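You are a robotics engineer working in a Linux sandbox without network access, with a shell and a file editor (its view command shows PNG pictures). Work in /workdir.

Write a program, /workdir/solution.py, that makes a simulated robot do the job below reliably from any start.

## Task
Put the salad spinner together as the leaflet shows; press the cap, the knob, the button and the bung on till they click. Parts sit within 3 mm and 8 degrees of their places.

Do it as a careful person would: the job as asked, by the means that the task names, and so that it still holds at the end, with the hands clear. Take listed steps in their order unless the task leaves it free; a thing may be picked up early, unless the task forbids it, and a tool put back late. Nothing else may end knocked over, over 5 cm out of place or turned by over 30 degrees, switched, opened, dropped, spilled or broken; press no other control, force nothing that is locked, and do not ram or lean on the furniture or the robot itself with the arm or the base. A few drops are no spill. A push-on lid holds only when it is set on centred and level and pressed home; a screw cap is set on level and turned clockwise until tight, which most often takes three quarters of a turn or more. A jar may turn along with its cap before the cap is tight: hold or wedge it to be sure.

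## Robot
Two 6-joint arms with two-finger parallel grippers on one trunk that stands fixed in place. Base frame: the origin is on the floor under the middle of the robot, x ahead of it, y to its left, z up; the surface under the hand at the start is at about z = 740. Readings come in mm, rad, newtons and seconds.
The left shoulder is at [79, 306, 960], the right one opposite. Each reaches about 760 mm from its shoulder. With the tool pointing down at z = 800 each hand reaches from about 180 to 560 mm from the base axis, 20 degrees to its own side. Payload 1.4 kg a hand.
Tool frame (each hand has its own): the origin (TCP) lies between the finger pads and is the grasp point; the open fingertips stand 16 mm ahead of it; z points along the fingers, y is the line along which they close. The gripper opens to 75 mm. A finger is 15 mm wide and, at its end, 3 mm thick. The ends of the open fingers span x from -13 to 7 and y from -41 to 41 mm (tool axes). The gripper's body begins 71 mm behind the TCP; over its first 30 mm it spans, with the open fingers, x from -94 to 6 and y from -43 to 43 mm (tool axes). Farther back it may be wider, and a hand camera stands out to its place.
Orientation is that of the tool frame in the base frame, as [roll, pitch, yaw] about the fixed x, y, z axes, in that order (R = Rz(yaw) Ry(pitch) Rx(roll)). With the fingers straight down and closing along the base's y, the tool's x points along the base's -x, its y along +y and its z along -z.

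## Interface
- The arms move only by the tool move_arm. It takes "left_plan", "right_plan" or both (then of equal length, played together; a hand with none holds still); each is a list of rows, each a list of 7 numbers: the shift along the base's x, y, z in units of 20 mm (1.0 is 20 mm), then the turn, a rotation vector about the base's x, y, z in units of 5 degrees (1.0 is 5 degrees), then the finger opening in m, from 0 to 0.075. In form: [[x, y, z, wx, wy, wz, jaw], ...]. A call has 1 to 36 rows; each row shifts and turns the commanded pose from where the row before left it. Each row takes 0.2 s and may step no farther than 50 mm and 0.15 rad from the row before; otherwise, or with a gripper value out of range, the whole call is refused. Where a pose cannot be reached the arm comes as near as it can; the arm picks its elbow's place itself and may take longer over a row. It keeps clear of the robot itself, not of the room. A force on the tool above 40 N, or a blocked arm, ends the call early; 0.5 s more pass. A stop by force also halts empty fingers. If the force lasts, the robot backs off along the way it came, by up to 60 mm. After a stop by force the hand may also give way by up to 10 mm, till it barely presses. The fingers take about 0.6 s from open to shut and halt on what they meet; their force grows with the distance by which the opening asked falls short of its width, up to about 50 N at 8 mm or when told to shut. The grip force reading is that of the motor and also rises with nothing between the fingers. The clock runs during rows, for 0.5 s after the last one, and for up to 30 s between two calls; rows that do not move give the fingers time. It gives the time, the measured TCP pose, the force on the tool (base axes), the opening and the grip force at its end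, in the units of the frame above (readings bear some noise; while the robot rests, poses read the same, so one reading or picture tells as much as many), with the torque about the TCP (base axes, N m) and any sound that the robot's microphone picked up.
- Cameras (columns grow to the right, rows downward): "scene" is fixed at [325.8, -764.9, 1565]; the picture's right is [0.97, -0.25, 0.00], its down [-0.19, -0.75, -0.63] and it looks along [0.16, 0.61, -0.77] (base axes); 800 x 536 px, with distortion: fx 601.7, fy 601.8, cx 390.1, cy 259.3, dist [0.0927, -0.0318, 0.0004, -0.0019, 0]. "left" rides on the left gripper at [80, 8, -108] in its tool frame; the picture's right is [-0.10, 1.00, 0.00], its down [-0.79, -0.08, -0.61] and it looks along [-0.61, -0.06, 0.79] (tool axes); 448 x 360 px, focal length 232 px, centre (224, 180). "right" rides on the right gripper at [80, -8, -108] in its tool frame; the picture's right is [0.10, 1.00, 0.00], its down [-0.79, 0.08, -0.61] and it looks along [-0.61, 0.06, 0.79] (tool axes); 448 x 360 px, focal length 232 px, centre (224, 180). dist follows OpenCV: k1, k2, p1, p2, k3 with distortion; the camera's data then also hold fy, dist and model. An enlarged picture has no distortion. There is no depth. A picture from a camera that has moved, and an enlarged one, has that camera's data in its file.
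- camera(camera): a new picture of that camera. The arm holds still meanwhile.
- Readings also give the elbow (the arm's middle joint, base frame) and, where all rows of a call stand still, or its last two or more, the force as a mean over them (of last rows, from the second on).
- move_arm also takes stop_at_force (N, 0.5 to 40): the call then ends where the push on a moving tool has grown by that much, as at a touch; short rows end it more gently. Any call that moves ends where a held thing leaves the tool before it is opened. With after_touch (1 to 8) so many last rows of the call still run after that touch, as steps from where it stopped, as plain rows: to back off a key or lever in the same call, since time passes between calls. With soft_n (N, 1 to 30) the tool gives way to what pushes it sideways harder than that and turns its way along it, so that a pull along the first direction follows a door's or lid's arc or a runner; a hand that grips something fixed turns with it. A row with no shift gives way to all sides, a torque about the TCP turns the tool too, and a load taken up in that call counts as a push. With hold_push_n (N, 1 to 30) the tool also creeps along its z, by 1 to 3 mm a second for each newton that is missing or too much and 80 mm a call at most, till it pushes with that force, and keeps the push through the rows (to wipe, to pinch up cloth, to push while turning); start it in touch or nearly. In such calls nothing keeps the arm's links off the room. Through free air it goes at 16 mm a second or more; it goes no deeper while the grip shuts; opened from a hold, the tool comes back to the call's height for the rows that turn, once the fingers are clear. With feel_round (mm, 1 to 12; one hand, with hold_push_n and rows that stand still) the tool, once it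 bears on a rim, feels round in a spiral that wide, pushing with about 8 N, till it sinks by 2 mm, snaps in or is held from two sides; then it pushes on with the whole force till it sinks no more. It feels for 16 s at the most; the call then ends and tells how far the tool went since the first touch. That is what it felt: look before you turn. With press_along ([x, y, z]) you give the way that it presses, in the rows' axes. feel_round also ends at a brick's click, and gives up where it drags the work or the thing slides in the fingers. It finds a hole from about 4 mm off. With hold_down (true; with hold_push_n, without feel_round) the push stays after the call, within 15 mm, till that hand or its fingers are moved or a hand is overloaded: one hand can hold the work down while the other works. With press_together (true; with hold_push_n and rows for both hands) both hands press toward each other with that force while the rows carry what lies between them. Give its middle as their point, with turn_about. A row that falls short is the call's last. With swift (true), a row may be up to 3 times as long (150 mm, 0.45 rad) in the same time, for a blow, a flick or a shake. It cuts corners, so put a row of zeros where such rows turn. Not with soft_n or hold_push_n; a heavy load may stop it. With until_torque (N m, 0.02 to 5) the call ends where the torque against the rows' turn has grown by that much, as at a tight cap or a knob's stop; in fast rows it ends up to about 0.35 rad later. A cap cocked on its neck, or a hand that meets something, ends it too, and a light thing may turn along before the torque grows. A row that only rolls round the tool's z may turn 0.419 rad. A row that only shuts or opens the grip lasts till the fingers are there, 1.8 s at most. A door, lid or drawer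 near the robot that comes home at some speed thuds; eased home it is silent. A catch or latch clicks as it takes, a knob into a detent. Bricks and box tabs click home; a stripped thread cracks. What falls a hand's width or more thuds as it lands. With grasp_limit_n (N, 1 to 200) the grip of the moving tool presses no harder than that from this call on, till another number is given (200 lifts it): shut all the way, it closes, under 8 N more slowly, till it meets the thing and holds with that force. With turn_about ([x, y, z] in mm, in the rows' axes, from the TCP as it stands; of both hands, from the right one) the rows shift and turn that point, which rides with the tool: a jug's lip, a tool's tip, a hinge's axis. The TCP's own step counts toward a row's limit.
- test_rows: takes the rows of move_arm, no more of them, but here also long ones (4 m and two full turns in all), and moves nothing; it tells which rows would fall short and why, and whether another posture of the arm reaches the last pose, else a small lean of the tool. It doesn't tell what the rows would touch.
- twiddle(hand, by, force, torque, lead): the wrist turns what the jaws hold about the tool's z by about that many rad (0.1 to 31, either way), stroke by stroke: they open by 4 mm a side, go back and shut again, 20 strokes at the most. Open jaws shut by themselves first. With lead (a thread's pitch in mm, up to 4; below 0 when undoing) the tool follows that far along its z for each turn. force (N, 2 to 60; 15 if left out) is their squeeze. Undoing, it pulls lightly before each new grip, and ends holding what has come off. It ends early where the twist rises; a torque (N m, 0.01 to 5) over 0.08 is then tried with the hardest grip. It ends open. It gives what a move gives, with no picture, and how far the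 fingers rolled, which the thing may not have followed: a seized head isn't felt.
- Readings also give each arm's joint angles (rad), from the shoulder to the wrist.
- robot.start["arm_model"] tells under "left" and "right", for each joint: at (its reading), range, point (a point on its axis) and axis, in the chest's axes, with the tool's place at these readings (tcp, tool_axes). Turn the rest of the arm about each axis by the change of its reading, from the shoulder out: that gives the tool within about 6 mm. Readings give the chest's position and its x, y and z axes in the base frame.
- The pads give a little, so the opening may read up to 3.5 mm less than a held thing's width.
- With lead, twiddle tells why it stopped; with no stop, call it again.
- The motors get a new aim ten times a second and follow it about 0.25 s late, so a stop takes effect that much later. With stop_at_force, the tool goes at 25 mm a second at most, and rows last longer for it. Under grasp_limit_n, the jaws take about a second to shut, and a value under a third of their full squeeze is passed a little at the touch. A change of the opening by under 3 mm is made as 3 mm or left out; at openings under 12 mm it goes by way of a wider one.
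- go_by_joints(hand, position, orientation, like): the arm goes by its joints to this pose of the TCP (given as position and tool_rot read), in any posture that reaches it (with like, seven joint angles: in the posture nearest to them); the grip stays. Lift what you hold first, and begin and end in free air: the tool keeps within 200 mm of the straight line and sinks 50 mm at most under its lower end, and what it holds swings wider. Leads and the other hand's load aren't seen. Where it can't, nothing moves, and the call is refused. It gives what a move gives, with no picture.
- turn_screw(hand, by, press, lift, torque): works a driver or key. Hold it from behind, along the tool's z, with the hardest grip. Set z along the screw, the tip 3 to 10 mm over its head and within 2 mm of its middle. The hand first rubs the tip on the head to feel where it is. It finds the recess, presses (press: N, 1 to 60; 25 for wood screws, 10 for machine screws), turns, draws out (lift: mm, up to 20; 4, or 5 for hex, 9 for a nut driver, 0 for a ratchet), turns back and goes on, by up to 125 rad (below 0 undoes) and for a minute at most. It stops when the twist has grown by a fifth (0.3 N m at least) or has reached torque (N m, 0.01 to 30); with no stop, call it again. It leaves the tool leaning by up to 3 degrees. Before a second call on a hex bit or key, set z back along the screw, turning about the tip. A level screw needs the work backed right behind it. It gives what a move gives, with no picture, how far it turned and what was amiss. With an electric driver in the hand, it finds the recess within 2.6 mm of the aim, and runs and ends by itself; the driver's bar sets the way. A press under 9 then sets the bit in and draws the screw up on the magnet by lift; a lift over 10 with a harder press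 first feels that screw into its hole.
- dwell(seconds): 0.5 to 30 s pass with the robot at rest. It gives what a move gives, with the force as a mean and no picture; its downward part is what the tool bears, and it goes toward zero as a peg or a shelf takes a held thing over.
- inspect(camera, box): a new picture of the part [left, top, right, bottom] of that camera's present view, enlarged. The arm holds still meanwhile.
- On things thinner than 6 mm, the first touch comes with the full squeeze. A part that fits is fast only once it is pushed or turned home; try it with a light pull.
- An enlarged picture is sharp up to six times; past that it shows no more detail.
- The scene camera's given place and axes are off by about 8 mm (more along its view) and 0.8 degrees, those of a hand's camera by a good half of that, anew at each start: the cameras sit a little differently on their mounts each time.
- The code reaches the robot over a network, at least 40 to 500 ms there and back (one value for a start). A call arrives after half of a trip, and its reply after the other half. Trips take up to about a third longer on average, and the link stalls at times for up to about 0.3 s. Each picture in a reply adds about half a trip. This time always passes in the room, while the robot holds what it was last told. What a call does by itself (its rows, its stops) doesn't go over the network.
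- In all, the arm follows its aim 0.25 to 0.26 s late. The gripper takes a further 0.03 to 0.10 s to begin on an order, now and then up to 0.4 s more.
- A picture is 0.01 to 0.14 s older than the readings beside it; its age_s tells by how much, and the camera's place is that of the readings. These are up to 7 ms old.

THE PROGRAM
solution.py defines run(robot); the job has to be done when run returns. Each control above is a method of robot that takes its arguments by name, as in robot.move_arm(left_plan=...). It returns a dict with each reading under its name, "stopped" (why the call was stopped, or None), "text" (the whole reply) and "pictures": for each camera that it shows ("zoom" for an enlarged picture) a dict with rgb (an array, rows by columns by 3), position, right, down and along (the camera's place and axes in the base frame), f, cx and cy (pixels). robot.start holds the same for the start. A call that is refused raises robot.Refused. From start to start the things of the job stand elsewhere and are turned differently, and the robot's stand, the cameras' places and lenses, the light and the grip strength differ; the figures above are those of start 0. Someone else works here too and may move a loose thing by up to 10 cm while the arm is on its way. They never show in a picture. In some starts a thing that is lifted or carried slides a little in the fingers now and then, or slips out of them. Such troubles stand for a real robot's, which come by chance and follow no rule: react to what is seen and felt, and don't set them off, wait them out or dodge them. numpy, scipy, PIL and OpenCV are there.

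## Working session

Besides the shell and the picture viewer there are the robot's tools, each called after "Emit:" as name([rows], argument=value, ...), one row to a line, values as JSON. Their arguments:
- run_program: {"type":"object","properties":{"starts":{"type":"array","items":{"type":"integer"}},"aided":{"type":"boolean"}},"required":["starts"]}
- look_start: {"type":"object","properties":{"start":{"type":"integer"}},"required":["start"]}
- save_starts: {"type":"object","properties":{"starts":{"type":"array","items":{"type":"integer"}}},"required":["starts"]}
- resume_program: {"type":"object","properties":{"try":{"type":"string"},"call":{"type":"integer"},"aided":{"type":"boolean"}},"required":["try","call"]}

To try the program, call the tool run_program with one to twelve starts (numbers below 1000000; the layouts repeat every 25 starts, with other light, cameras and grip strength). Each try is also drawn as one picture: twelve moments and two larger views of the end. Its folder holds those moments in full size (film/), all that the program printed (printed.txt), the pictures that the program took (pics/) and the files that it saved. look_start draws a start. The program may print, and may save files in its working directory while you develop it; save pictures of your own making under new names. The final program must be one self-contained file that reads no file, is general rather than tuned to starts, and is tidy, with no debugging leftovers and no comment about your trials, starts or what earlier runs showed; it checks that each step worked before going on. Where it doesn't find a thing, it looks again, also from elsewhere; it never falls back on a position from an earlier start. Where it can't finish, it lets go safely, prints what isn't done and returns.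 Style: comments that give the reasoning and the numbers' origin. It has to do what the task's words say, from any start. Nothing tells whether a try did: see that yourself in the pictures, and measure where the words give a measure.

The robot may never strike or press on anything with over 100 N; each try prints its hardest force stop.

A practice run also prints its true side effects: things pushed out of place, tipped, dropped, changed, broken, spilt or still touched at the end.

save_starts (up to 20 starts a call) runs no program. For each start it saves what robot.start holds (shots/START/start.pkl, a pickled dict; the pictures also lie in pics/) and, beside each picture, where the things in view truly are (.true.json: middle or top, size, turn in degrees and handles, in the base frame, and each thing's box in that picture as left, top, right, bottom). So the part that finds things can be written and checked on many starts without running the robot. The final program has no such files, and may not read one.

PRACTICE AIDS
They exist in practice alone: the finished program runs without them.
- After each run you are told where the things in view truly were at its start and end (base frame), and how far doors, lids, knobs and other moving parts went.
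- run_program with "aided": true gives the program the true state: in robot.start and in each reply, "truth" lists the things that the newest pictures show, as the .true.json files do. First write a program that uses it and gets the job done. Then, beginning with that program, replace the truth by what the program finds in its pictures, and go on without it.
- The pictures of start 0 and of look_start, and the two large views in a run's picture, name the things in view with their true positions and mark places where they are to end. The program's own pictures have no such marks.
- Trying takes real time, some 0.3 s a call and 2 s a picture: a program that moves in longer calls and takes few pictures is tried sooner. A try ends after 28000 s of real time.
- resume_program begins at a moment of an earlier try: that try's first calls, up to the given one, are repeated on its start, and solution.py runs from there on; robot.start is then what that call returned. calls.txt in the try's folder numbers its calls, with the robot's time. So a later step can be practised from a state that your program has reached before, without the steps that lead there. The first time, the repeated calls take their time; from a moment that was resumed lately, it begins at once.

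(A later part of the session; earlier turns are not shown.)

```bash
cd /workdir; cat src/50_planning.py src/60_bench.py
```

```text
# ======================================================================================
# Choosing grips, postures and paths
# ======================================================================================

TRUNK_X, TRUNK_TOP = 190.0, 975.0  # test_rows finds the robot's own trunk in the way short of these
SPINS = about(2, np.arange(0, 360, 10) * DEG)


def strain(arm, T):
    """The cost of the arm's posture at each tool pose; infinite out of reach."""
    q = arm.joints(T)
    room = np.minimum(q - JOINT_LOW, JOINT_HIGH - q).min(-1)
    cost = 0.06 / (np.maximum(room, 0) + 0.03) + 0.15 * q[..., 5] ** 2 + 0.5 * q[..., 4] ** 2
    return np.where(room > 0.04, cost, np.inf)


def body_points(arm):
    """Points all over a hand and along its forearm."""
    points = [(a + b) / 2 for piece in hand_pieces(round(arm.width))
              for a, b in itertools.combinations_with_replacement(piece.corners, 2)]
    _, _, elbow, wrist, *_ = links_at(arm.side, arm.q)
    forearm = np.linspace(elbow[:3, 3], wrist[:3, 3], 8)[:, None] + 45 * np.r_[np.eye(3), -np.eye(3)]
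    return np.r_[put(arm.pose, points), forearm.reshape(-1, 3)]


class Obstacles:
    """What a hand has to keep clear of: clouds of points, the table with its boards, the trunk."""

    def __init__(self, clouds, boards=None):
        self.points, self.boards = np.vstack([np.zeros((0, 3)), *clouds]), boards

    def floor(self, points):
        z = np.full(len(points), TABLE_Z)
        for board in self.boards:
            z[np.all(np.abs(put(board, points)[:, :2]) < BOARD_HALF + 2, axis=1)] = BOARD_Z
        return z

    def gaps(self, T, pieces):
        """Each piece's distance from the clouds, and from table and trunk, up to 40 mm."""
        points = (self.points - T[:3, 3]) @ T[:3, :3]
        points = points[np.abs(points - [0, 0, -90]).max(1) < 240]
        gaps = np.full((2, len(pieces)), 40.0)
        for i, piece in enumerate(pieces):
            offset = points - piece.middle
            near = points[np.einsum("ni,ni->n", offset, offset) < (piece.size + 25) ** 2]
            gaps[0, i] = piece.distance(near).min(initial=40)
            if self.boards is not None:
                corners = put(T, piece.corners)
                below = corners[:, 2] - (self.floor(corners) if corners[:, 2].min() < BOARD_Z + 25 else BOARD_Z)
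                trunk = np.maximum(corners[:, 0] - np.interp(corners[:, 2], [800, 880], [TRUNK_X - 30, TRUNK_X]),
                                   corners[:, 2] - TRUNK_TOP)
                gaps[1, i] = min(below.min() - piece.pad, trunk.min(), 40)
        return gaps

    def crowding(self, T, width, lifts=(0,)):
        """The cost of how near the hand comes to things at T and above it; infinite if it touches."""
        gaps = np.full((2, 8), 40.0)
        for lift in lifts:
            gaps = np.minimum(gaps, self.gaps(raised(T, lift), hand_pieces(round(width))))
            if gaps.min() < 0.5:
                return np.inf
        gaps[1, :4] += 5  # the fingertips are meant to come near the table
        return 2 * np.exp(-gaps[:, :4] / 2.5).sum() + 2 * np.exp(-gaps[:, 4:] / 6).sum()


class Grip:
    """A way to hold a part: the tool's poses in the part's frame, one for each spin about its axis."""

    def __init__(self, kind, hold, width, cost):
        self.kind, self.holds, self.width, self.cost = kind, SPINS @ hold, width, cost

    def free(self):
        """At which spins the opened hand stays clear of the part itself."""
        own, pieces = Obstacles([SHAPES[self.kind].cloud]), hand_pieces(round(self.width + 2 * LEAST_GAP))
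        holds = self.holds if self.kind in LEAFLET_YAW else self.holds[:1]
        return np.resize([own.gaps(hold, pieces).min() > 0.4 for hold in holds], len(SPINS))


LEAST_GAP = 4.5  # between each opened finger and the part
LEAFLET_YAW = {"lid": -90 * DEG, "wheel": -140 * DEG}  # as seen "from above"; both spin freely
# Where a part can be held: (width, least height of the fingertips, cost), and for a pinch
# on a wall, that wall's radius and flare.
HOLDS = {
    "bowl": [(3, 80, 0, 84.8, 10.8 * DEG)],
    "basket": [(18, 8, 0), (2.2, 60, 3, 73.2, 11.6 * DEG)],
    "plate": [(12, 42, 0)],
    "lid": [(5, 12.5, 0, 50.5, 0)],
    "sun": [(18, 11, 0)],
    "planet": [(14, 11, 0), (29, 2, 0.7)],
    "wheel": [(24, 26.2, 0)],
    "collar": [(22, 1.7, 0)],
    "knob": [(23, 27, 0)],
    "cap": [(24, 2.5, 0)],
    "plunger": [(12, 13, 0)],
    "button": [(30, 8, 0)],
    "bung": [(12.6, 11, 0)],
}


@functools.cache
def grips_for(kind):
    """The fingers close square to the part's axis and lean by any angle; a lying part can
    also be taken by its two ends."""
    shape, grips = SHAPES[kind], []
    small = shape.radius < 20
    leans = [*range(-60, 71, 5), *range(80, 131, 10), *range(-130, -60, 10)] if small else range(-30, 51, 5)
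    for (width, low, cost, *wall), lean in itertools.product(HOLDS[kind], leans):
        hand = leaning(0, lean * DEG) @ pose(-PAD)
        # The pad's point is set as low as the leaning fingertip allows.
        hand = raised(hand, -put(hand, [(6, 0, 16), (FINGER[0][1], 0, FINGER[0][0])])[:, 2].min()
                      if abs(lean) <= 70 else 6)
        for radius, flare in (wall, np.negative(wall)) if wall else [(0, 0)]:
            grips.append(Grip(kind, pose((0, radius, low)) @ about(0, -flare) @ hand, width,
                              cost + 0.5 * min(lean / 45 - 0.3, 1.5, key=abs) ** 2))
        if small and abs(lean) >= 40:  # a shallower hold, for a part that lies beside a board
            grips.append(Grip(kind, grips[-1].holds[0] @ pose(-2.5 * UP), width, grips[-1].cost + 2))
    if small:
        grips.append(Grip(kind, pose(shape.middle) @ about(0, np.pi / 2) @ pose(-PAD), shape.height, 2))
    return grips


class Station:
    """A pose at which a part is picked up or set down, and what each grip costs there.

    The hand has to be able to rise from it by `rise`, and may let go at any of `drops` above it."""

    def __init__(self, T, obstacles, rise=25, drops=(0,)):
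        self.pose, self.obstacles, self.rise, self.drops = T, obstacles, rise, drops
        self.bound, self.cost = functools.cache(self.bound), functools.cache(self.cost)

    def bound(self, arm, grip):
        """The cost of the arm's posture alone, at each spin."""
        tools = self.pose @ grip.holds
        return strain(arm, np.array([tools, raised(tools, self.rise)])).max(0)

    def cost(self, arm, grip):
        """The whole cost at each spin, and the drop that it takes."""
        costs, drops = np.full(len(SPINS), np.inf), np.zeros(len(SPINS))
        for i in np.flatnonzero(np.isfinite(self.bound(arm, grip))):
            for drop in self.drops:
                cost = self.bound(arm, grip)[i] + 0.12 * drop
                if cost < costs[i]:
                    cost += self.obstacles.crowding(self.pose @ grip.holds[i], grip.width + 2 * LEAST_GAP,
                                                    np.linspace(drop, max(self.rise, drop), 3))
                    if cost < costs[i]:
                        costs[i], drops[i] = cost, drop
        return costs, drops


class Carry:
    """The cheapest way for one hand to take a part from one station to another."""

    def __init__(self, arms, kind, source, target, limit=40.0, yaw=None):
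        self.cost, self.arm, self.target = limit, None, target
        options = []
        for arm, grip in itertools.product(arms, grips_for(kind)):
            bound = grip.cost + source.bound(arm, grip).min()
            if bound < limit:
                options.append((bound + target.bound(arm, grip).min(), arm, grip))
        # A part whose yaw shows is turned as the leaflet has it, where that costs little.
        turns = yaw_of(target.pose) + (np.arange(len(SPINS)) - np.arange(len(SPINS))[:, None]) * 10 * DEG
        askew = 0 if yaw is None else 1.5 * np.minimum(np.abs(wrap(turns - yaw)), 2)
        for bound, arm, grip in sorted(options, key=lambda option: option[0]):
            if bound >= self.cost:
                break
            if not grip.free.any():
                continue
            taking = np.where(grip.free, grip.cost + source.cost(arm, grip)[0], np.inf)
            if taking.min() + target.bound(arm, grip).min() < self.cost:
                setting, drops = target.cost(arm, grip)
                costs = taking[:, None] + setting + askew
                i, j = np.unravel_index(costs.argmin(), costs.shape)
                if costs[i, j] < self.cost:
                    self.cost, self.arm, self.grip, self.drop = costs[i, j], arm, grip, drops[j]
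                    self.take, self.leave = grip.holds[i], grip.holds[j]

    def __bool__(self):
        return self.arm is not None


def free_spots(part, obstacles):
    """Level places on and between the boards where the part would stand clear of all else:
    rows of (x, y, z, the room left around it)."""
    corners = np.vstack([put(inverse(board), np.array(BOARD.lines)[:, 0]) for board in obstacles.boards])
    shape, spots = part.shape, []
    foot = norm(shape.cloud[shape.cloud[:, 2] < 9, :2]).max() if shape.radius > 20 else shape.size
    ring = (foot + 4) * SPINS[::3, :3, 0]
    area = Convex([(x, y, z) for x, y, _ in corners for z in (0, 2000)])  # surely all table
    others = cKDTree(obstacles.points)
    for x, y in itertools.product(*(np.arange(low, high, 15) for low, high in zip(corners.min(0)[:2], corners.max(0)))):
        levels = obstacles.floor(ring + (x, y, 0))
        if np.ptp(levels) == 0 and area.distance(ring + (x, y, 1000)).max() < 0.2 * foot:
            room = others.query(shape.cloud[::9] + (x, y, levels[0]), distance_upper_bound=70)[0].min()
            spots.append((x, y, levels[0], min(room, 70)))
    return np.array([spot for spot in spots if spot[3] > 8]).reshape(-1, 4)


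def rests_for(part, obstacles):
    """A few stations at which the part can be put by to change the grip or the hand."""
    spots, rests = free_spots(part, obstacles), []
    for wanted in (330, 0), (400, 0), (400, 200), (400, -200), (380, 380), (380, -380), (500, 100), (500, -100):
        if not len(spots):
            break
        x, y, z, _ = spots[np.argmin(norm(spots[:, :2] - wanted) - 2.5 * spots[:, 3])]
        spots = spots[norm(spots[:, :2] - (x, y)) > 40]
        rests.append(pose((x, y, z)))
        if part.shape.radius < 20 and tilt_of(part.pose) > 55 * DEG:  # it may as well lie, along an arm's reach
            for side, head in itertools.product(ARM_BASE, (1, -1)):
                way = np.arctan2(y - ARM_BASE[side][1], x - ARM_BASE[side][0])
                rests.append(pose((x, y, z + part.shape.radius)) @ about(2, way) @ about(1, head * np.pi / 2)
                             @ pose(-part.shape.middle))
    return [Station(T, obstacles) for T in rests]


def plan_carry(arms, part, target, obstacles, yaw=None):
    """The first carry on the cheapest way to the target station: straight there, or by way of a rest."""
    source = Station(part.pose, obstacles)
    best = Carry(arms, part.kind, source, target, yaw=yaw)
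    total, detour = best.cost, 6  # putting a part by is worth avoiding, but not at any price
    if total > detour + 5:
        for rest in rests_for(part, obstacles):
            first = Carry(arms, part.kind, source, rest, total - detour - 2)
            second = first and Carry(arms, part.kind, rest, target, total - detour - first.cost, yaw)
            if second:
                best, total = first, first.cost + second.cost + detour
    if not best:
        raise Trouble(f"no grip takes the {part.name} to its place")
    best.total = total  # dev
    return best


def lifted(arm, T, height):
    """The posture with the tool so far above T, or as near to that as the arm gets."""
    return np.clip(arm.joints(raised(T, height), 0.4), JOINT_LOW + 0.04, JOINT_HIGH - 0.04)


def path_to(arm, goal, obstacles):
    """Joint postures from here to the true tool pose goal: up, across and down, as low as is safe."""
    pieces = hand_pieces(round(max(arm.width, arm.jaw)))
    if arm.load:
        pieces = pieces + [Convex(put(arm.load.local, arm.load.shape.cloud[::5]), 2)]
    options = []
    for height in (None, 830, 870, 910, 950, 990, 1040, 1100):
        stops = [arm.q, arm.joints(goal)]
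        if height:
            if height < min(arm.pose[2, 3], goal[2, 3]):
                continue
            stops[1:1] = [lifted(arm, T, max(height - T[2, 3], 0)) for T in (arm.pose, goal)]
        path = np.vstack([np.linspace(a, b, int(np.abs(b - a).max() / 0.05) + 2)[1:]
                          for a, b in itertools.pairwise(stops)])
        poses = np.array([arm.pose] + [arm.truly(q) for q in path])
        lengths = norm(np.diff(poses[:, :3, 3], axis=0))
        gaps = np.array([obstacles.gaps(T, pieces).min() for T in poses[1:]])
        if gaps.min() > min(0, gaps[-1] - 1, obstacles.gaps(arm.pose, pieces).min() - 1):
            options.append(((lengths + 2) @ (1 + 40 * np.exp(-gaps / 7)), path))
            if gaps.min() > 25:
                break
    if not options:
        raise Trouble(f"the {arm.side} hand has no free way there")
    return min(options, key=lambda option: option[0])[1]


def viewpoint(arm, points, obstacles, hidden_from, besides):
    """A tool pose from which the arm's camera sees these points well, across the lines of
    sight `besides`; hidden_from(eye, points) tells which are covered. None if there is none."""
    middle, mount = points.mean(0), arm.camera.local[:3, 3]
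    way = np.arctan2(*(middle - ARM_BASE[arm.side])[1::-1])
    # The lines of sight pass over or between the open fingers.
    heading, lean, up, aside, far = np.array(list(itertools.product(
        range(-75, 76, 25), range(0, 70, 13), (14, 30), (-20, 0, 20), (210, 280, 360, 460)))).T
    tools = leaning(way + heading * DEG, lean * DEG)
    rays = (tools @ about(1, -up * DEG) @ about(0, aside * DEG))[:, :3, 2]
    eyes = middle - far[:, None] * rays
    tools[:, :3, 3] = eyes - tools[:, :3, :3] @ mount
    alike = np.max([np.abs(rays @ other) for other in besides] + [0 * far], axis=0)
    # Seen from 30 degrees above, both rims and walls show.
    bounds = strain(arm, tools) + far / 200 + 4 * alike ** 2 + 8 * (rays[:, 2] + 0.5) ** 2
    bounds[tools[:, 2, 3] < TABLE_Z + 70] = np.inf
    best, limit = None, 12
    for i in np.argsort(bounds)[:200]:
        if bounds[i] >= limit:
            break
        gap = obstacles.gaps(tools[i], hand_pieces(75)).min()
        if gap > 20:
            cost = bounds[i] + (40 - gap) / 20 + 7 * hidden_from(eyes[i], points).mean()
            if cost < limit:
                best, limit = tools[i], cost
    return best

# ======================================================================================
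# Moving and looking
# ======================================================================================

GOOD_MATCH = 0.5  # a shape laid on mere wood grain and shadows finds fewer of its edges


class Bench:
    """The robot and all that is known of its workplace."""

    def __init__(self, robot):
        self.robot, self.belief = robot, Belief()
        self.arms = [Arm(self.belief, side, robot.start) for side in ARM_BASE]
        # The scene camera's stated place is off by about 8 mm and 0.8 degrees.
        self.scene = Camera(self.belief, "scene", robot.start["pictures"]["scene"], spread(10, 1))
        self.boards = [Thing(self.belief, "board") for _ in range(2)]
        self.parts = [Thing(self.belief, kind) for kind in SHAPES for _ in range(3 if kind == "planet" else 1)]

    def part(self, kind):
        return next(part for part in self.parts if part.kind == kind)

    def other(self, arm):
        return self.arms[1 - self.arms.index(arm)]

    def ask(self, control, **arguments):
        reply = getattr(self.robot, control)(**arguments)
        DEV.asked(self, control, arguments, reply)  # dev
        for arm in self.arms:
            if arm.side + "_position" in reply:
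                arm.take_reading(reply)
            elif arguments["camera"] == arm.side:  # a picture's place tells how far the arm has crept
                picture, = reply["pictures"].values()
                arm.take_pose(stated_pose(picture) @ inverse(arm.camera.mount))
        return reply

    def obstacles(self, without=(), arms=()):
        clouds = [put(part.pose, part.shape.cloud) for part in self.parts if part.known and part not in without]
        return Obstacles(clouds + [body_points(arm) for arm in arms],
                         [inverse(board.pose) for board in self.boards if board.known])

    # ---------------------------------------------------------------------- moving

    def drive(self, arm, commands, pace=30, rest=0, **options):
        """Takes the commanded pose through these poses, by up to pace mm a row, and then
        stands still for rest rows. Gives the last reply; its "stopped" tells of any early end."""
        steps = np.array([step_to(b, a) for a, b in itertools.pairwise([arm.command, *commands])])
        marks = np.r_[0, np.cumsum(np.maximum(norm(steps[:, :3]) / pace, norm(steps[:, 3:]) / 0.13) + 1e-6)]
        count = int(np.ceil(marks[-1]))
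        times = np.linspace(0, marks[-1], count + 1)[1:]
        if count > 3:  # the first and the last row go at a third of the pace
            times = np.interp(np.arange(1, count + 3), [0, 1, count + 1, count + 2],
                              [0, 1 / 3, marks[-1] - 1 / 3, marks[-1]])
        legs = np.minimum(np.searchsorted(marks, times), len(steps)) - 1
        poses = [nudged([arm.command, *commands][i], steps[i] * (t - marks[i]) / (marks[i + 1] - marks[i]))
                 for i, t in zip(legs, times)]
        poses += poses[-1:] * rest
        for first in range(0, len(poses), 36):
            batch = poses[first:first + 36]
            rows = [[*map(float, step_to(b, a) / spread(20, 5)), arm.jaw / 1000]
                    for a, b in itertools.pairwise([arm.command, *batch])]
            reply = self.ask("move_arm", **{arm.side + "_plan": rows}, **options)
            arm.command = batch[-1]
            if "out of reach" in reply["text"]:
                reply["stopped"] = reply["stopped"] or "out of reach"
            if reply["stopped"]:
                arm.command = arm.read  # the robot goes on from where the arm has got to
                break
        return reply

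    def travel(self, arm, goal, without=()):
        """Goes to a true tool pose, over whatever is in the way."""
        path = path_to(arm, goal, self.obstacles([arm.load, *without], [self.other(arm)]))
        reply = self.drive(arm, [tool_at(arm.side, q) for q in path], 28 if arm.load else 42, rest=1)
        if reply["stopped"]:
            raise Trouble(f"the {arm.side} arm was stopped on its way: {reply['stopped']}")

    def glide(self, arm, goal, within=1.0, tries=1, pace=12, **options):
        """Goes straight to a true tool pose nearby. Friction leaves the arm some mm off its
        command, so each try moves the command by what is still missing."""
        for _ in range(tries):
            step = step_to(goal, arm.pose)
            if norm(step[:3]) < within and norm(step[3:]) < 1.2 * DEG * within:
                break
            reply = self.drive(arm, [nudged(arm.command, step)], pace, **options)
            if reply["stopped"]:
                raise Trouble(f"the {arm.side} arm was stopped: {reply['stopped']}")

    def set_jaw(self, arm, opening, **options):
        arm.jaw = float(np.clip(opening, 0, 75))
        return self.drive(arm, [arm.command], **options)

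    def park(self, arm):
        """Swings the arm out to its side, where it hides nothing and is in nobody's way."""
        way = np.sign(ARM_BASE[arm.side][1]) * 58 * DEG
        goal = pose(ARM_BASE[arm.side]) @ about(2, way) @ pose((260, 0, 45)) @ leaning(0, 10 * DEG)
        if norm(step_to(goal, arm.pose)[:3]) > 50:
            self.travel(arm, goal)

    # ---------------------------------------------------------------------- looking

    def shoot(self, camera, point=None, radius=None):
        """A picture; given a point, an enlarged one that holds this many mm around it."""
        if point is not None:
            x, y, z = put(inverse(camera.pose), point)
            k1, k2 = camera.distortion[:2]
            ray = np.array([x, y]) / max(z, 20)
            middle = camera.centre + camera.f * ray * (1 + k1 * ray @ ray + k2 * (ray @ ray) ** 2)
            # Enlarged pictures gain nothing past six times.
            share = max(2 * radius * camera.f / max(z, 20) * np.sqrt(1 + ray @ ray) / camera.extent[1], 1 / 6)
            if share < 0.85:
                half = camera.extent * share / 2
                middle = np.clip(middle, half, camera.extent - half)
                window = [int(round(v)) for v in (*(middle - half), *(middle + half))]
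                return View(camera, self.ask("inspect", camera=camera.name, box=window)["pictures"]["zoom"])
        return View(camera, self.ask("camera", camera=camera.name)["pictures"][camera.name])

    def cover(self, camera, thing=None):
        """Gives hidden(eye, points): which points the hands and the other parts hide from an eye."""
        covers = [(part.pose, part.shape, {}) for part in self.parts if part.known and part is not thing]
        for arm in self.arms:
            own = camera is arm.camera
            covers += [(arm.pose, piece, {"margin": 1 if own else 2})
                       for piece in hand_pieces(round(arm.width))[:5 if own else None]]
            if not own:
                covers += [(T, ARM_LINK, {"margin": 5}) for T in links_at(arm.side, arm.q)[1:3]]
        covers = [(inverse(T), put(T, shape.middle), shape, more) for T, shape, more in covers]

        def hidden(eye, points):
            hit, rays, far = np.zeros(len(points), bool), unit(points - eye), norm(points - eye)
            for back, middle, shape, more in covers:
                along = np.clip(rays @ (middle - eye), 0, far)
                near = ~hit & (norm(eye + rays * along[:, None] - middle) < shape.size + 5)
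                if near.any():
                    hit[near] = shape.blocks(put(back, points[near]), put(back, eye), **more)
            return hit
        return hidden

    def fit(self, view, thing):
        M, J = self.belief.between(view.camera, thing)
        eye, hidden = view.camera.pose, self.cover(view.camera, thing)
        fit = Fit(view, thing.shape, M, J @ self.belief.cov @ J.T, lambda points: hidden(eye[:3, 3], put(eye, points)))
        fit.J = J
        return fit

    def measure(self, view, thing):
        """Learns from where the thing is in this view. Gives the fit, with `good` set."""
        fit = self.fit(view, thing)
        fit.good = fit.match > GOOD_MATCH and fit.count >= 14 and fit.surprise < 30
        DEV.fitted(self, view, thing, fit)  # dev
        if fit.good:
            self.belief.learn(fit.J, fit.info, fit.pull)
        return fit

    def take_bearings(self, view, without=()):
        """Measures the large parts in a view, which fixes where its camera truly is."""
        large = [part for part in self.parts if part.known and part.shape.radius > 40 and part not in without
                 and view.shows(put(inverse(view.camera.pose), part.middle), -40)]
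        large.sort(key=lambda part: -unit(put(inverse(view.camera.pose), part.middle))[2])
        return sum(self.measure(view, part).good for part in large)

    def check_fingers(self, arm):
        """Measures where the camera sits on the hand, by the open fingers in its picture."""
        good = 0
        for view in self.shoot(arm.camera, put(arm.pose, (-12, 0, 0)), 48), self.shoot(arm.camera):
            M, J = self.belief.between(arm.camera, arm)
            fit = Fit(view, finger_edges(arm.width), M, J @ self.belief.cov @ J.T,
                      lambda points: np.zeros(len(points), bool))
            fit.good = fit.match > 0.6 and fit.surprise < 30
            DEV.fitted(self, view, None, fit)  # dev
            if fit.good:
                self.belief.learn(J, fit.info, fit.pull)
                good += 1
        return good
```

```bash
cd /workdir; cat src/80_handling.py dev/devtools.py dev/exp1.py dev/exp2.py dev/build.py dev/lg.sh dev/plantest.py
```

```text
# ======================================================================================
# Taking parts and fitting them
# ======================================================================================


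class Seat:
    """Where a part goes: at `offset` on `base`, along the pin, shaft or socket of `guide`.

    It first meets that guide `entry` mm above its seat and is clear of all at `rise`. It may
    be let go at any of `drops` above the seat, and slides down the rest of the way."""

    def __init__(self, part, base, offset, guide, entry, rise, drops=(0,), clicks=False):
        self.part, self.base, self.offset, self.guide = part, base, np.array(offset, float), guide
        self.entry, self.rise, self.drops, self.clicks = entry, rise, drops, clicks

    @property
    def pose(self):
        """On the guide's axis, at the height that the base gives it."""
        T = self.base.pose @ pose(self.offset)
        return T if self.guide is self.base else self.guide.pose @ pose(UP * put(inverse(self.guide.pose), T[:3, 3]))


def leaflet(bench):
    """The seats in the leaflet's order."""
    bowl, basket, plate, lid, sun, wheel, collar, knob, cap, plunger, button, bung = map(bench.part, (
        "bowl", "basket", "plate", "lid", "sun", "wheel", "collar", "knob", "cap", "plunger", "button", "bung"))
    planets = [part for part in bench.parts if part.kind == "planet"]
    return [
        Seat(basket, bowl, (0, 0, 7), bowl, 15, 108, (0, 4, 8)),
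        Seat(plate, basket, (0, 0, 72.7), basket, 5.3, 35),
        Seat(lid, bowl, (0, 0, 92), plate, 54, 65),
        Seat(sun, lid, (0, 0, 11), plate, 51, 62, (0, 15, 30)),
        *[Seat(planet, lid, (*at, 11), lid, 16, 28, (0, 4, 8)) for planet, at in zip(planets, PLANET_PINS)],
        Seat(wheel, lid, (0, 0, 11), plate, 51, 62, (0, 4)),
        Seat(collar, wheel, (0, 0, 33), plate, 18, 29, (0, 4)),
        Seat(cap, collar, (0, 0, 9), plate, 9, 22, clicks=True),
        Seat(knob, wheel, (CRANK_X, 0, 25), wheel, 16, 28, clicks=True),
        Seat(plunger, lid, (BRAKE_X, 0, -4), lid, 29, 42, (18,)),
        Seat(button, lid, (BRAKE_X, 0, 12), lid, 13, 26, clicks=True),
        Seat(bung, lid, (BUNG_X, 0, 12), lid, 6, 20, clicks=True),
    ]


def look_at(bench, camera, things, point, radius):
    """Measures these things in one enlarged picture; gives those that were seen."""
    view = bench.shoot(camera, point, radius)
    return [thing for thing in things if bench.measure(view, thing).good]


def take(bench, part, carry):
    arm, grip = carry.arm, carry.grip
    bench.park(bench.other(arm))
    obstacles = bench.obstacles([part])
    gap = min((9, 6.5, LEAST_GAP), key=lambda gap: obstacles.crowding(
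        part.pose @ carry.take, grip.width + 2 * gap, (0, 15)) - 0.2 * gap)
    arm.jaw = grip.width + 2 * gap
    over = max(put(part.pose, part.shape.cloud)[:, 2].max() + 30 - (part.pose @ carry.take)[2, 3], 25)
    bench.travel(arm, arm.truly(lifted(arm, part.pose @ carry.take, over)))
    bench.take_bearings(bench.shoot(arm.camera), [part])
    if not look_at(bench, arm.camera, [part], part.middle, part.shape.size + 12):
        raise Trouble(f"the {part.name} is not where it was")
    look_at(bench, bench.scene, [part], part.middle, part.shape.size + 20)
    bench.glide(arm, raised(part.pose @ carry.take, 10))
    look_at(bench, arm.camera, [part], part.middle, part.shape.size + 8)
    bench.glide(arm, raised(part.pose @ carry.take, 3), pace=6)
    bench.glide(arm, part.pose @ carry.take, 0.8, tries=3, pace=4)
    DEV.note("at grasp, off", step_to(part.pose @ carry.take, arm.pose) / spread(1, 1))  # dev
    held = inverse(carry.take)
    held[[0, 2], 3] = (inverse(arm.pose) @ part.pose)[[0, 2], 3]
    bench.set_jaw(arm, 0, rest=1)
    if abs(arm.width - grip.width + 1) > 3:
        raise Trouble(f"the fingers did not get the {part.name}")
    part.reset(held, spread((1.2, 0.4, 1.2), (1.5, 3, 1.5)), arm)
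    arm.load = part
    bench.glide(arm, raised(arm.pose, 22), pace=8)
    look_at(bench, arm.camera, [part], part.middle, part.shape.size + 8)
    DEV.note("in hand", step_to(part.local, inverse(carry.take)) / spread(1, 1))  # dev


def misfit(bench, seat):
    """The held part's place in its seat's axes, its slant, and the doubt about its sideways place."""
    M = inverse(seat.pose) @ seat.part.pose
    G, J = bench.belief.between(seat.guide, seat.part)
    doubt = np.sqrt(np.linalg.eigvalsh((J @ bench.belief.cov @ J.T)[:2, :2]).max())
    return M[:3, 3], tilt_of(M), doubt


def steer(bench, arm, seat, height, pace=4, **options):
    """Moves the held part towards this height on its seat's axis."""
    part, T = seat.part.pose, seat.pose
    turn = np.cross(part[:3, 2], T[:3, 2])
    if norm(turn) < 0.8 * DEG:  # the wrist's friction would swallow so small a turn
        turn[:] = 0
    step = lever(arm.pose[:3, 3] - part[:3, 3]) @ np.r_[put(T, UP * height) - part[:3, 3], turn]
    reply = bench.drive(arm, [nudged(arm.command, step)], pace, **options)
    at, slant, doubt = misfit(bench, seat)  # dev
    DEV.note(f"  steer {height:.1f}: at", at, f"slant {slant / DEG:.1f} doubt {doubt:.2f} lag", step_to(arm.command, arm.read) / spread(1, 1))  # dev
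    return reply


def fit_on(bench, seat, carry):
    arm, part = carry.arm, seat.part
    helper = bench.other(arm)
    goal = seat.pose @ carry.leave @ inverse(carry.take) @ inverse(part.local)
    bench.travel(arm, raised(goal, seat.rise))
    part.doubt(spread((1.5, 0.2, 1.5), (1, 4, 1)))
    guides = list(dict.fromkeys([seat.base, seat.guide] + ([bench.part("lid")] if bench.part("lid").parent else [])))

    def look(camera):
        mouth = (part.middle + put(seat.pose, UP * seat.entry)) / 2
        look_at(bench, camera, guides + [part], mouth, part.shape.size + 18)
        at, slant, doubt = misfit(bench, seat)  # dev
        DEV.note("  seen at", at, f"slant {slant / DEG:.1f} doubt {doubt:.2f}")  # dev
    bench.take_bearings(bench.shoot(arm.camera), [part])
    look(arm.camera)
    look(bench.scene)
    steer(bench, arm, seat, seat.entry + 6, 12)
    points = np.r_[put(part.pose, part.shape.cloud[::7] * [1.05, 1.05, 1])]
    spot = viewpoint(helper, points, bench.obstacles(arms=[arm]), bench.cover(helper.camera, part),
                     [unit(part.middle - arm.camera.pose[:3, 3])])
    cameras = [arm.camera, bench.scene]
    if spot is not None:
        helper.jaw = 75
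        bench.travel(helper, spot)
        bench.take_bearings(bench.shoot(helper.camera), [part])
        cameras.append(helper.camera)
    for height in (3.5, 2):
        steer(bench, arm, seat, seat.entry + height)
        for camera in cameras:
            look(camera)
    for _ in range(4):
        if norm(misfit(bench, seat)[0][:2]) < 0.35:
            break
        steer(bench, arm, seat, seat.entry + 1.5)
    for height in [seat.entry - 1, seat.entry - 3.5] + list(np.arange(seat.entry - 7, carry.drop, -8)) + [carry.drop]:
        steer(bench, arm, seat, max(height, carry.drop))
    for camera in cameras:
        look(camera)
    if seat.clicks:
        for depth in range(5):
            reply = bench.drive(arm, [raised(arm.command, -3)], 1.5)
            DEV.note("press", misfit(bench, seat), reply["text"][-300:])  # dev
        for camera in cameras:
            look(camera)
    bench.set_jaw(arm, carry.grip.width + 2 * LEAST_GAP - 1, rest=1)
    arm.load = None
    part.reset(inverse(seat.base.pose) @ seat.pose @ about(2, yaw_of(inverse(seat.pose) @ part.pose)),
               spread((0.4, 0.4, 2), (0.5, 0.5, 3)), seat.base)
    arm.command = arm.read
    bench.glide(arm, raised(arm.pose, seat.rise - carry.drop + 5), pace=10)
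    for camera in cameras:
        look(camera)
    DEV.note("seated", part.name, step_to(part.local, pose(seat.offset)) / spread(1, 1))  # dev
"""development helpers, exec'd into the program's namespace"""
import time, pickle, os, sys, json
np.set_printoptions(precision=2, suppress=True, linewidth=170)
TRUE={'spinner bowl':'bowl','spinner basket':'basket','drive plate':'plate','spinner lid':'lid','small gear':'sun','planet gear':'planet','crank wheel':'wheel','spacer collar':'collar','brake plunger':'plunger','centre cap':'cap','crank knob':'knob','brake button':'button','bung':'bung','basket board':'board','gear board':'board'}
def overlay(view, items, scale=2, im=None):
    if im is None: im=cv2.resize(view.rgb,None,fx=scale,fy=scale,interpolation=cv2.INTER_CUBIC)[...,::-1].copy()
    for u,col in items:
        for p in (u+.5)*scale-.5: cv2.circle(im,(int(p[0]*16),int(p[1]*16)),15,col,-1,cv2.LINE_AA,4)
    return im
class Dev:
    def __init__(s): s.f=None; s.n=0; s.t=0; s.view=None; s.truth={}; s.t0=time.time(); s.keep=True; s.quiet=False; s.last=None
    def note(s,*a):
        if s.quiet: return
        if s.f is None: s.f=open('log.txt','a',buffering=1)
        print(f'[{s.n} {s.t:.0f}s r{time.time()-s.t0:.0f}]',*a,file=s.f)
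    def asked(s,b,control,args,r):
        s.flush(); s.n+=1; s.t=r.get('time',s.t); s.last=r; s.bench=b
        if r.get('truth'): s.newest=r['truth']
        for p in r.get('pictures',{}).values(): s.pic=p
        if control=='move_arm':
            for side in('left','right'):
                if side+'_plan' in args:
                    o={k:v for k,v in args.items() if 'plan' not in k}; pl=np.array(args[side+'_plan']); d=pl[:,:3].sum(0)*20
                    extra=[l for l in r['text'].split('\n') if any(k in l.lower() for k in('sound','click','heard','thud','stopp','short','felt','reach','left the'))]
                    s.note('move',side[0],len(pl),d,'->',np.array(r[side+'_position']),'F',np.array(r[side+'_contact_force']),'w',r[side+'_width'],r[side+'_finger_force'],o or '',r['stopped'] or '',*extra)
    def fitted(s,b,view,thing,fit):
        if s.quiet: return
        if view is not s.view: s.flush(); s.view=view; s.items=[]; s.names=[]; s.vn=s.n; s.recs=[]; s.vpic=s.pic
        name=thing.name if thing else 'fingers'
        if fit.count:
            u=fit.sample(fit.pose,5)[0]; s.items.append((u,(255,0,255) if fit.good else (0,0,255)))
            d=both(view.camera.pose[:3,:3])@step_to(fit.pose,fit.guess)
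            s.note(f'  fit {view.camera.name} px{fit.px:.1f} {name} m{fit.match:.2f} n{fit.count} s{fit.surprise:.1f}','ok' if fit.good else 'BAD','d',d[:3],d[3:]/DEG)
        else: s.note(f'  fit {view.camera.name} {name} not visible')
        s.names.append(f'{name} {fit.match:.2f}')
        s.recs.append(dict(kind=thing.kind if thing else None,guess=fit.guess,cov=fit.cov,pose=fit.pose,good=fit.good,match=fit.match,count=fit.count,
            held=bool(thing and isinstance(thing.parent,Arm)),cam=view.camera.pose,parts=[(p.kind,p.pose,p is thing) for p in b.parts if p.known],arms=[(a.side,a.pose,a.width,a.q) for a in b.arms]))
    def flush(s):
        if s.view is None: return
        im=overlay(s.view,s.items,2 if s.view.extent[0]<500 else 1.4); cv2.putText(im,f'{s.vn} '+', '.join(s.names),(4,18),0,.55,(0,255,255),1,cv2.LINE_AA)
        os.makedirs('v',exist_ok=True); cv2.imwrite(f'v/{s.vn:04d}{s.view.camera.name[0]}.jpg',im,[1,80])
        if s.keep:
            pic=dict(s.vpic); pic['rgb']=cv2.imencode('.jpg',pic['rgb'],[1,96,cv2.IMWRITE_JPEG_SAMPLING_FACTOR,0x111111])[1]
            pickle.dump((s.view.camera.name,pic,s.recs),open(f'v/{s.vn:04d}.pkl','wb'))
        s.view=None
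    def snap(s,b,camera,point=None,radius=None,tag=''):
        v=b.shoot(camera,point,radius); os.makedirs('v',exist_ok=True); cv2.imwrite(f'v/{s.n:04d}{tag}.jpg',v.rgb[...,::-1],[1,90]); return v
def true_pose(t):
    c=np.array(t['centre'],float); k=TRUE[t['name']]
    if k=='board': return pose([c[0],c[1],748],rotation([0,0,(t['yaw']+90)*DEG]))
    return pose([c[0],c[1],t['foot_top_z'][0] if not t['tilt'] else c[2]-t['size'][2]/2],rotation([0,0,t.get('yaw',0)*DEG]))
def seed_from_truth(b,truth):
    for t in truth:
        k=TRUE.get(t['name'])
        if not k: continue
        T=true_pose(t); same=[p for p in b.parts+b.boards if p.kind==k]
        if any(p.known and norm(p.pose[:2,3]-T[:2,3])<15 for p in same): continue
        free=[p for p in same if not p.known]
        if free:
            free[0].reset(T,spread((3,3,.15),(.1,.1,2)) if not t['tilt'] else spread(3,(20,20,1))); free[0].known=True
DEV=Dev()
def viewing(arm,point,distance,heading,lean):
    T=leaning(heading,lean); C=T@arm.camera.local
    return pose(np.asarray(point)-C[:3,3]-distance*unit(C[:3,2]*.8+C[:3,1]*-.15))@T
def radial(arm,point):
    d=point-ARM_BASE[arm.side]; return np.arctan2(d[1],d[0])
def calibrate(b):
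    for arm in b.arms:
        s=1 if arm.side=='left' else -1
        big=[p for p in b.parts if p.shape.radius>70 and p.known]; big.sort(key=lambda p:norm(p.middle-ARM_BASE[arm.side]))
        c=(big[0].middle+big[1].middle)/2
        for i,(dh,lean,dist) in enumerate([(0,5,340),(45*s,20,300),(-40*s,10,320),(10*s,42,330)]):
            T=viewing(arm,c,dist,radial(arm,c)+dh*DEG,lean*DEG); T[2,3]=max(T[2,3],910)
            if not np.isfinite(strain(arm,T)+b.obstacles().crowding(T,75)): DEV.note('skip',i); continue
            arm.jaw=75 if i%2==0 else 40
            b.travel(arm,T)
            if i<2: b.check_fingers(arm)
            b.take_bearings(b.shoot(arm.camera))
            DEV.note('errors',arm.errors[:6]/DEG,arm.errors[6:12]/DEG,arm.errors[18:24],arm.camera.local[:3,3])
        b.park(arm)
def start(robot):
    b=Bench(robot); seed_from_truth(b,robot.start['truth'])
    for arm in b.arms: b.park(arm)
    v=b.shoot(b.scene); seed_from_truth(b,DEV.last['truth']); b.take_bearings(v)
    for t in b.boards: b.measure(v,t)
    return b
def run(robot):
    b=start(robot); calibrate(b)
    L,R=b.arms
    # look at one hand with the other
    b.travel(R,pose((330,-130,960))@leaning(80*DEG,50*DEG))
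    for i,(h,lean) in enumerate([(0,20),(-70,20),(-90,60)]):
        b.travel(L,pose((400,130,930))@leaning(h*DEG,lean*DEG)); b.take_bearings(b.shoot(L.camera))
        for cam in (R.camera,b.scene):
            if cam is R.camera: b.take_bearings(b.shoot(cam))
            v=b.shoot(cam,put(L.pose,(0,0,-100)),170); M=inverse(cam.pose)@L.pose
            im=overlay(v,[])
            for pc in hand_pieces(round(L.width)):
                u=(v.pixels(put(M,pc.corners))+.5)*2; cv2.polylines(im,[cv2.convexHull(u.astype(np.int32))],True,(0,255,0),1,cv2.LINE_AA)
            cv2.imwrite(f'hand{i}{cam.name}.jpg',(255*(im/255)**.6).astype(np.uint8))
    b.park(R); b.travel(L,pose((330,300,950))@leaning(0,10*DEG))
    # trunk map
    rng=np.random.default_rng(0); out=[]
    while len(out)<250:
        T=pose((rng.uniform(200,380),rng.uniform(0,560),rng.uniform(760,950)))@leaning(rng.uniform(-90,90)*DEG,rng.uniform(-20,55)*DEG)
        q=joints_for('left',T); c=put(T,CAMERA_BOX.corners)
        if (q<JOINT_LOW+.05).any() or (q>JOINT_HIGH-.05).any() or c[:,0].min()>200: continue
        t=robot.test_rows(left_plan=[[*map(float,step_to(T,L.command)/spread(20,5)),.075]])['text']; out.append((T,t))
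    pickle.dump(out,open('trunk.pkl','wb')); DEV.flush()
exec(open('/workdir/dev/exp1.py').read().split('def run(')[0])
def run(robot):
    b=start(robot); calibrate(b); seed_from_truth(b,DEV.newest)
    if not b.boards[1].known:
        B=b.boards[0].local; b.boards[1].local=pose((0,556*np.sign(b.part('bowl').pose[1,3]-B[1,3]),0))@B; b.boards[1].known=True
    try:
        for seat in leaflet(b):
            p=seat.part
            if p.kind in('knob','plunger'): continue
            ob=b.obstacles([p]); st=Station(seat.pose,ob,seat.rise,seat.drops)
            c=plan_carry(b.arms,p,st,ob,LEAFLET_YAW.get(p.kind))
            DEV.note('=====',p.name,c.arm.side,'lean',np.degrees(np.arctan2(-c.take[2,0],-c.take[2,2])),'w',c.grip.width,'drop',c.drop,'cost',c.cost)
            take(b,p,c); fit_on(b,seat,c)
            DEV.note('truth',[(t['name'],t['centre'],t.get('tilt')) for t in DEV.newest if TRUE.get(t['name']) in(p.kind,'bowl')])
            if p.kind=='lid': break
    finally: DEV.flush()
"""python3 dev/build.py [extra.py]  -> solution.py (development build);  --final strips dev lines"""
import sys,glob,re
final='--final' in sys.argv; extra=[a for a in sys.argv[1:] if a.endswith('.py')]
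src=''.join(open(f).read()+'\n' for f in sorted(glob.glob('/workdir/src/*.py')))
src=re.sub(r'\n{4,}','\n\n\n',src).rstrip()+'\n'
if final: src=''.join(l for l in src.splitlines(True) if not l.rstrip().endswith('# dev'))
else: src+='\n\n'+open('/workdir/dev/devtools.py').read()+''.join('\n'+open(f).read() for f in extra)
out='/workdir/tmp/lib.py' if '--lib' in sys.argv else '/workdir/solution.py'
open(out,'w').write(src); compile(src,out,'exec'); print(out,src.count('\n'),'lines')
#!/bin/bash
# lg.sh [run] from to : log lines by call number
d=$(ls -d /workdir/runs/$1* | tail -1); awk -v a=$2 -v b=$3 '{n=substr($1,2)+0; if(n>=a&&n<=b) print}' $d/log.txt | sed -E 's/^\[([0-9]+) [^]]*\]/\1/; s/ +/ /g; s/\[ /[/g' | cut -c1-${4:-170}
import sys,glob
exec(open('/workdir/tmp/lib.py').read()); DEV.quiet=True
STEPS=[("basket","bowl",(0,0,7),108,(0,4,8)),("plate","basket",(0,0,72.7),35,(0,)),("lid","bowl",(0,0,92),65,(0,)),("sun","lid",(0,0,11),60,(0,15,30))]+[("planet","lid",(*p,11),28,(0,4,8)) for p in PLANET_PINS]+[
("wheel","lid",(0,0,11),60,(0,4)),("collar","wheel",(0,0,33),28,(0,4)),("cap","collar",(0,0,9),20,(0,)),("knob","wheel",(33,0,25),26,(0,)),("plunger","lid",(-73,0,-4),40,(18,)),("button","lid",(-73,0,12),25,(0,)),("bung","lid",(73,0,12),20,(0,))]
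class R: pass
def setup(s,rng):
    r=R(); r.start=pickle.load(open(f'/workdir/shots/{s}/start.pkl','rb')); b=Bench(r); tr=[]
    for k in(s,s+25):
        for f in glob.glob(f'/workdir/shots/{k}/pics/*.true.json'): tr+=json.load(open(f))['things']
    seed_from_truth(b,tr)
    for t in tr:
        if t.get('tilt',0)>60 and t['name'] in TRUE:
            p=b.part(TRUE[t['name']]); c=np.array(t['centre'],float); c[2]=max(c[2],751.5); p.local=pose(c)@about(2,rng.uniform(0,6.3))@about(1,np.pi/2)@pose(-p.shape.middle)
    if not b.boards[1].known:
        B=b.boards[0].local; b.boards[1].local=pose((0,556*np.sign(b.part('bowl').pose[1,3]-B[1,3]),0))@B; b.boards[1].known=True
    return b
def lean_of(T): return np.degrees(np.arctan2(-T[2,0],-T[2,2]))
move=int(sys.argv[1])
for s in map(int,sys.argv[2:]):
    b=setup(s,np.random.default_rng(s)); t0=time.time(); out=[]; done=[]
    bowl=b.part('bowl')
    if move:
        sp=free_spots(bowl,b.obstacles([bowl])); sp=sp[sp[:,2]==740]
        if len(sp):
            x,y,z,room=sp[np.argmin(norm(sp[:,:2]-(380,0))-2*np.minimum(sp[:,3],25))]; out.append(f'bowl {bowl.pose[:2,3]}->{x:.0f},{y:.0f} room{room:.0f};'); bowl.local=pose((x,y,z))
    for kind,par,off,rise,drops in STEPS:
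        p=next((p for p in b.parts if p.kind==kind and p not in done)); done.append(p)
        seat=b.part(par).pose@pose(off)
        if not p.known: out.append(kind+'?'); p.local=seat; p.known=True; continue
        txt=kind
        for leg in range(3):
            ob=b.obstacles([p]); st=Station(seat,ob,rise,drops)
            try: c=plan_carry(b.arms,p,st,ob,LEAFLET_YAW.get(kind))
            except Trouble: txt+=' FAIL'; p.local=seat; break
            txt+=f' {c.arm.side[0].upper()}{lean_of(c.grip.holds[0]):.0f}'+(f'd{c.drop:.0f}' if c.drop else '')+f'({c.cost:.0f})'
            p.local=c.target.pose@c.leave@inverse(c.take)
            if c.target is st: break
            txt+='>'
        if kind in LEAFLET_YAW: txt+=f'y{yaw_of(p.pose)/DEG:.0f}'
        out.append(txt)
    print(s,f'{time.time()-t0:.0f}s',', '.join(out),flush=True)
```

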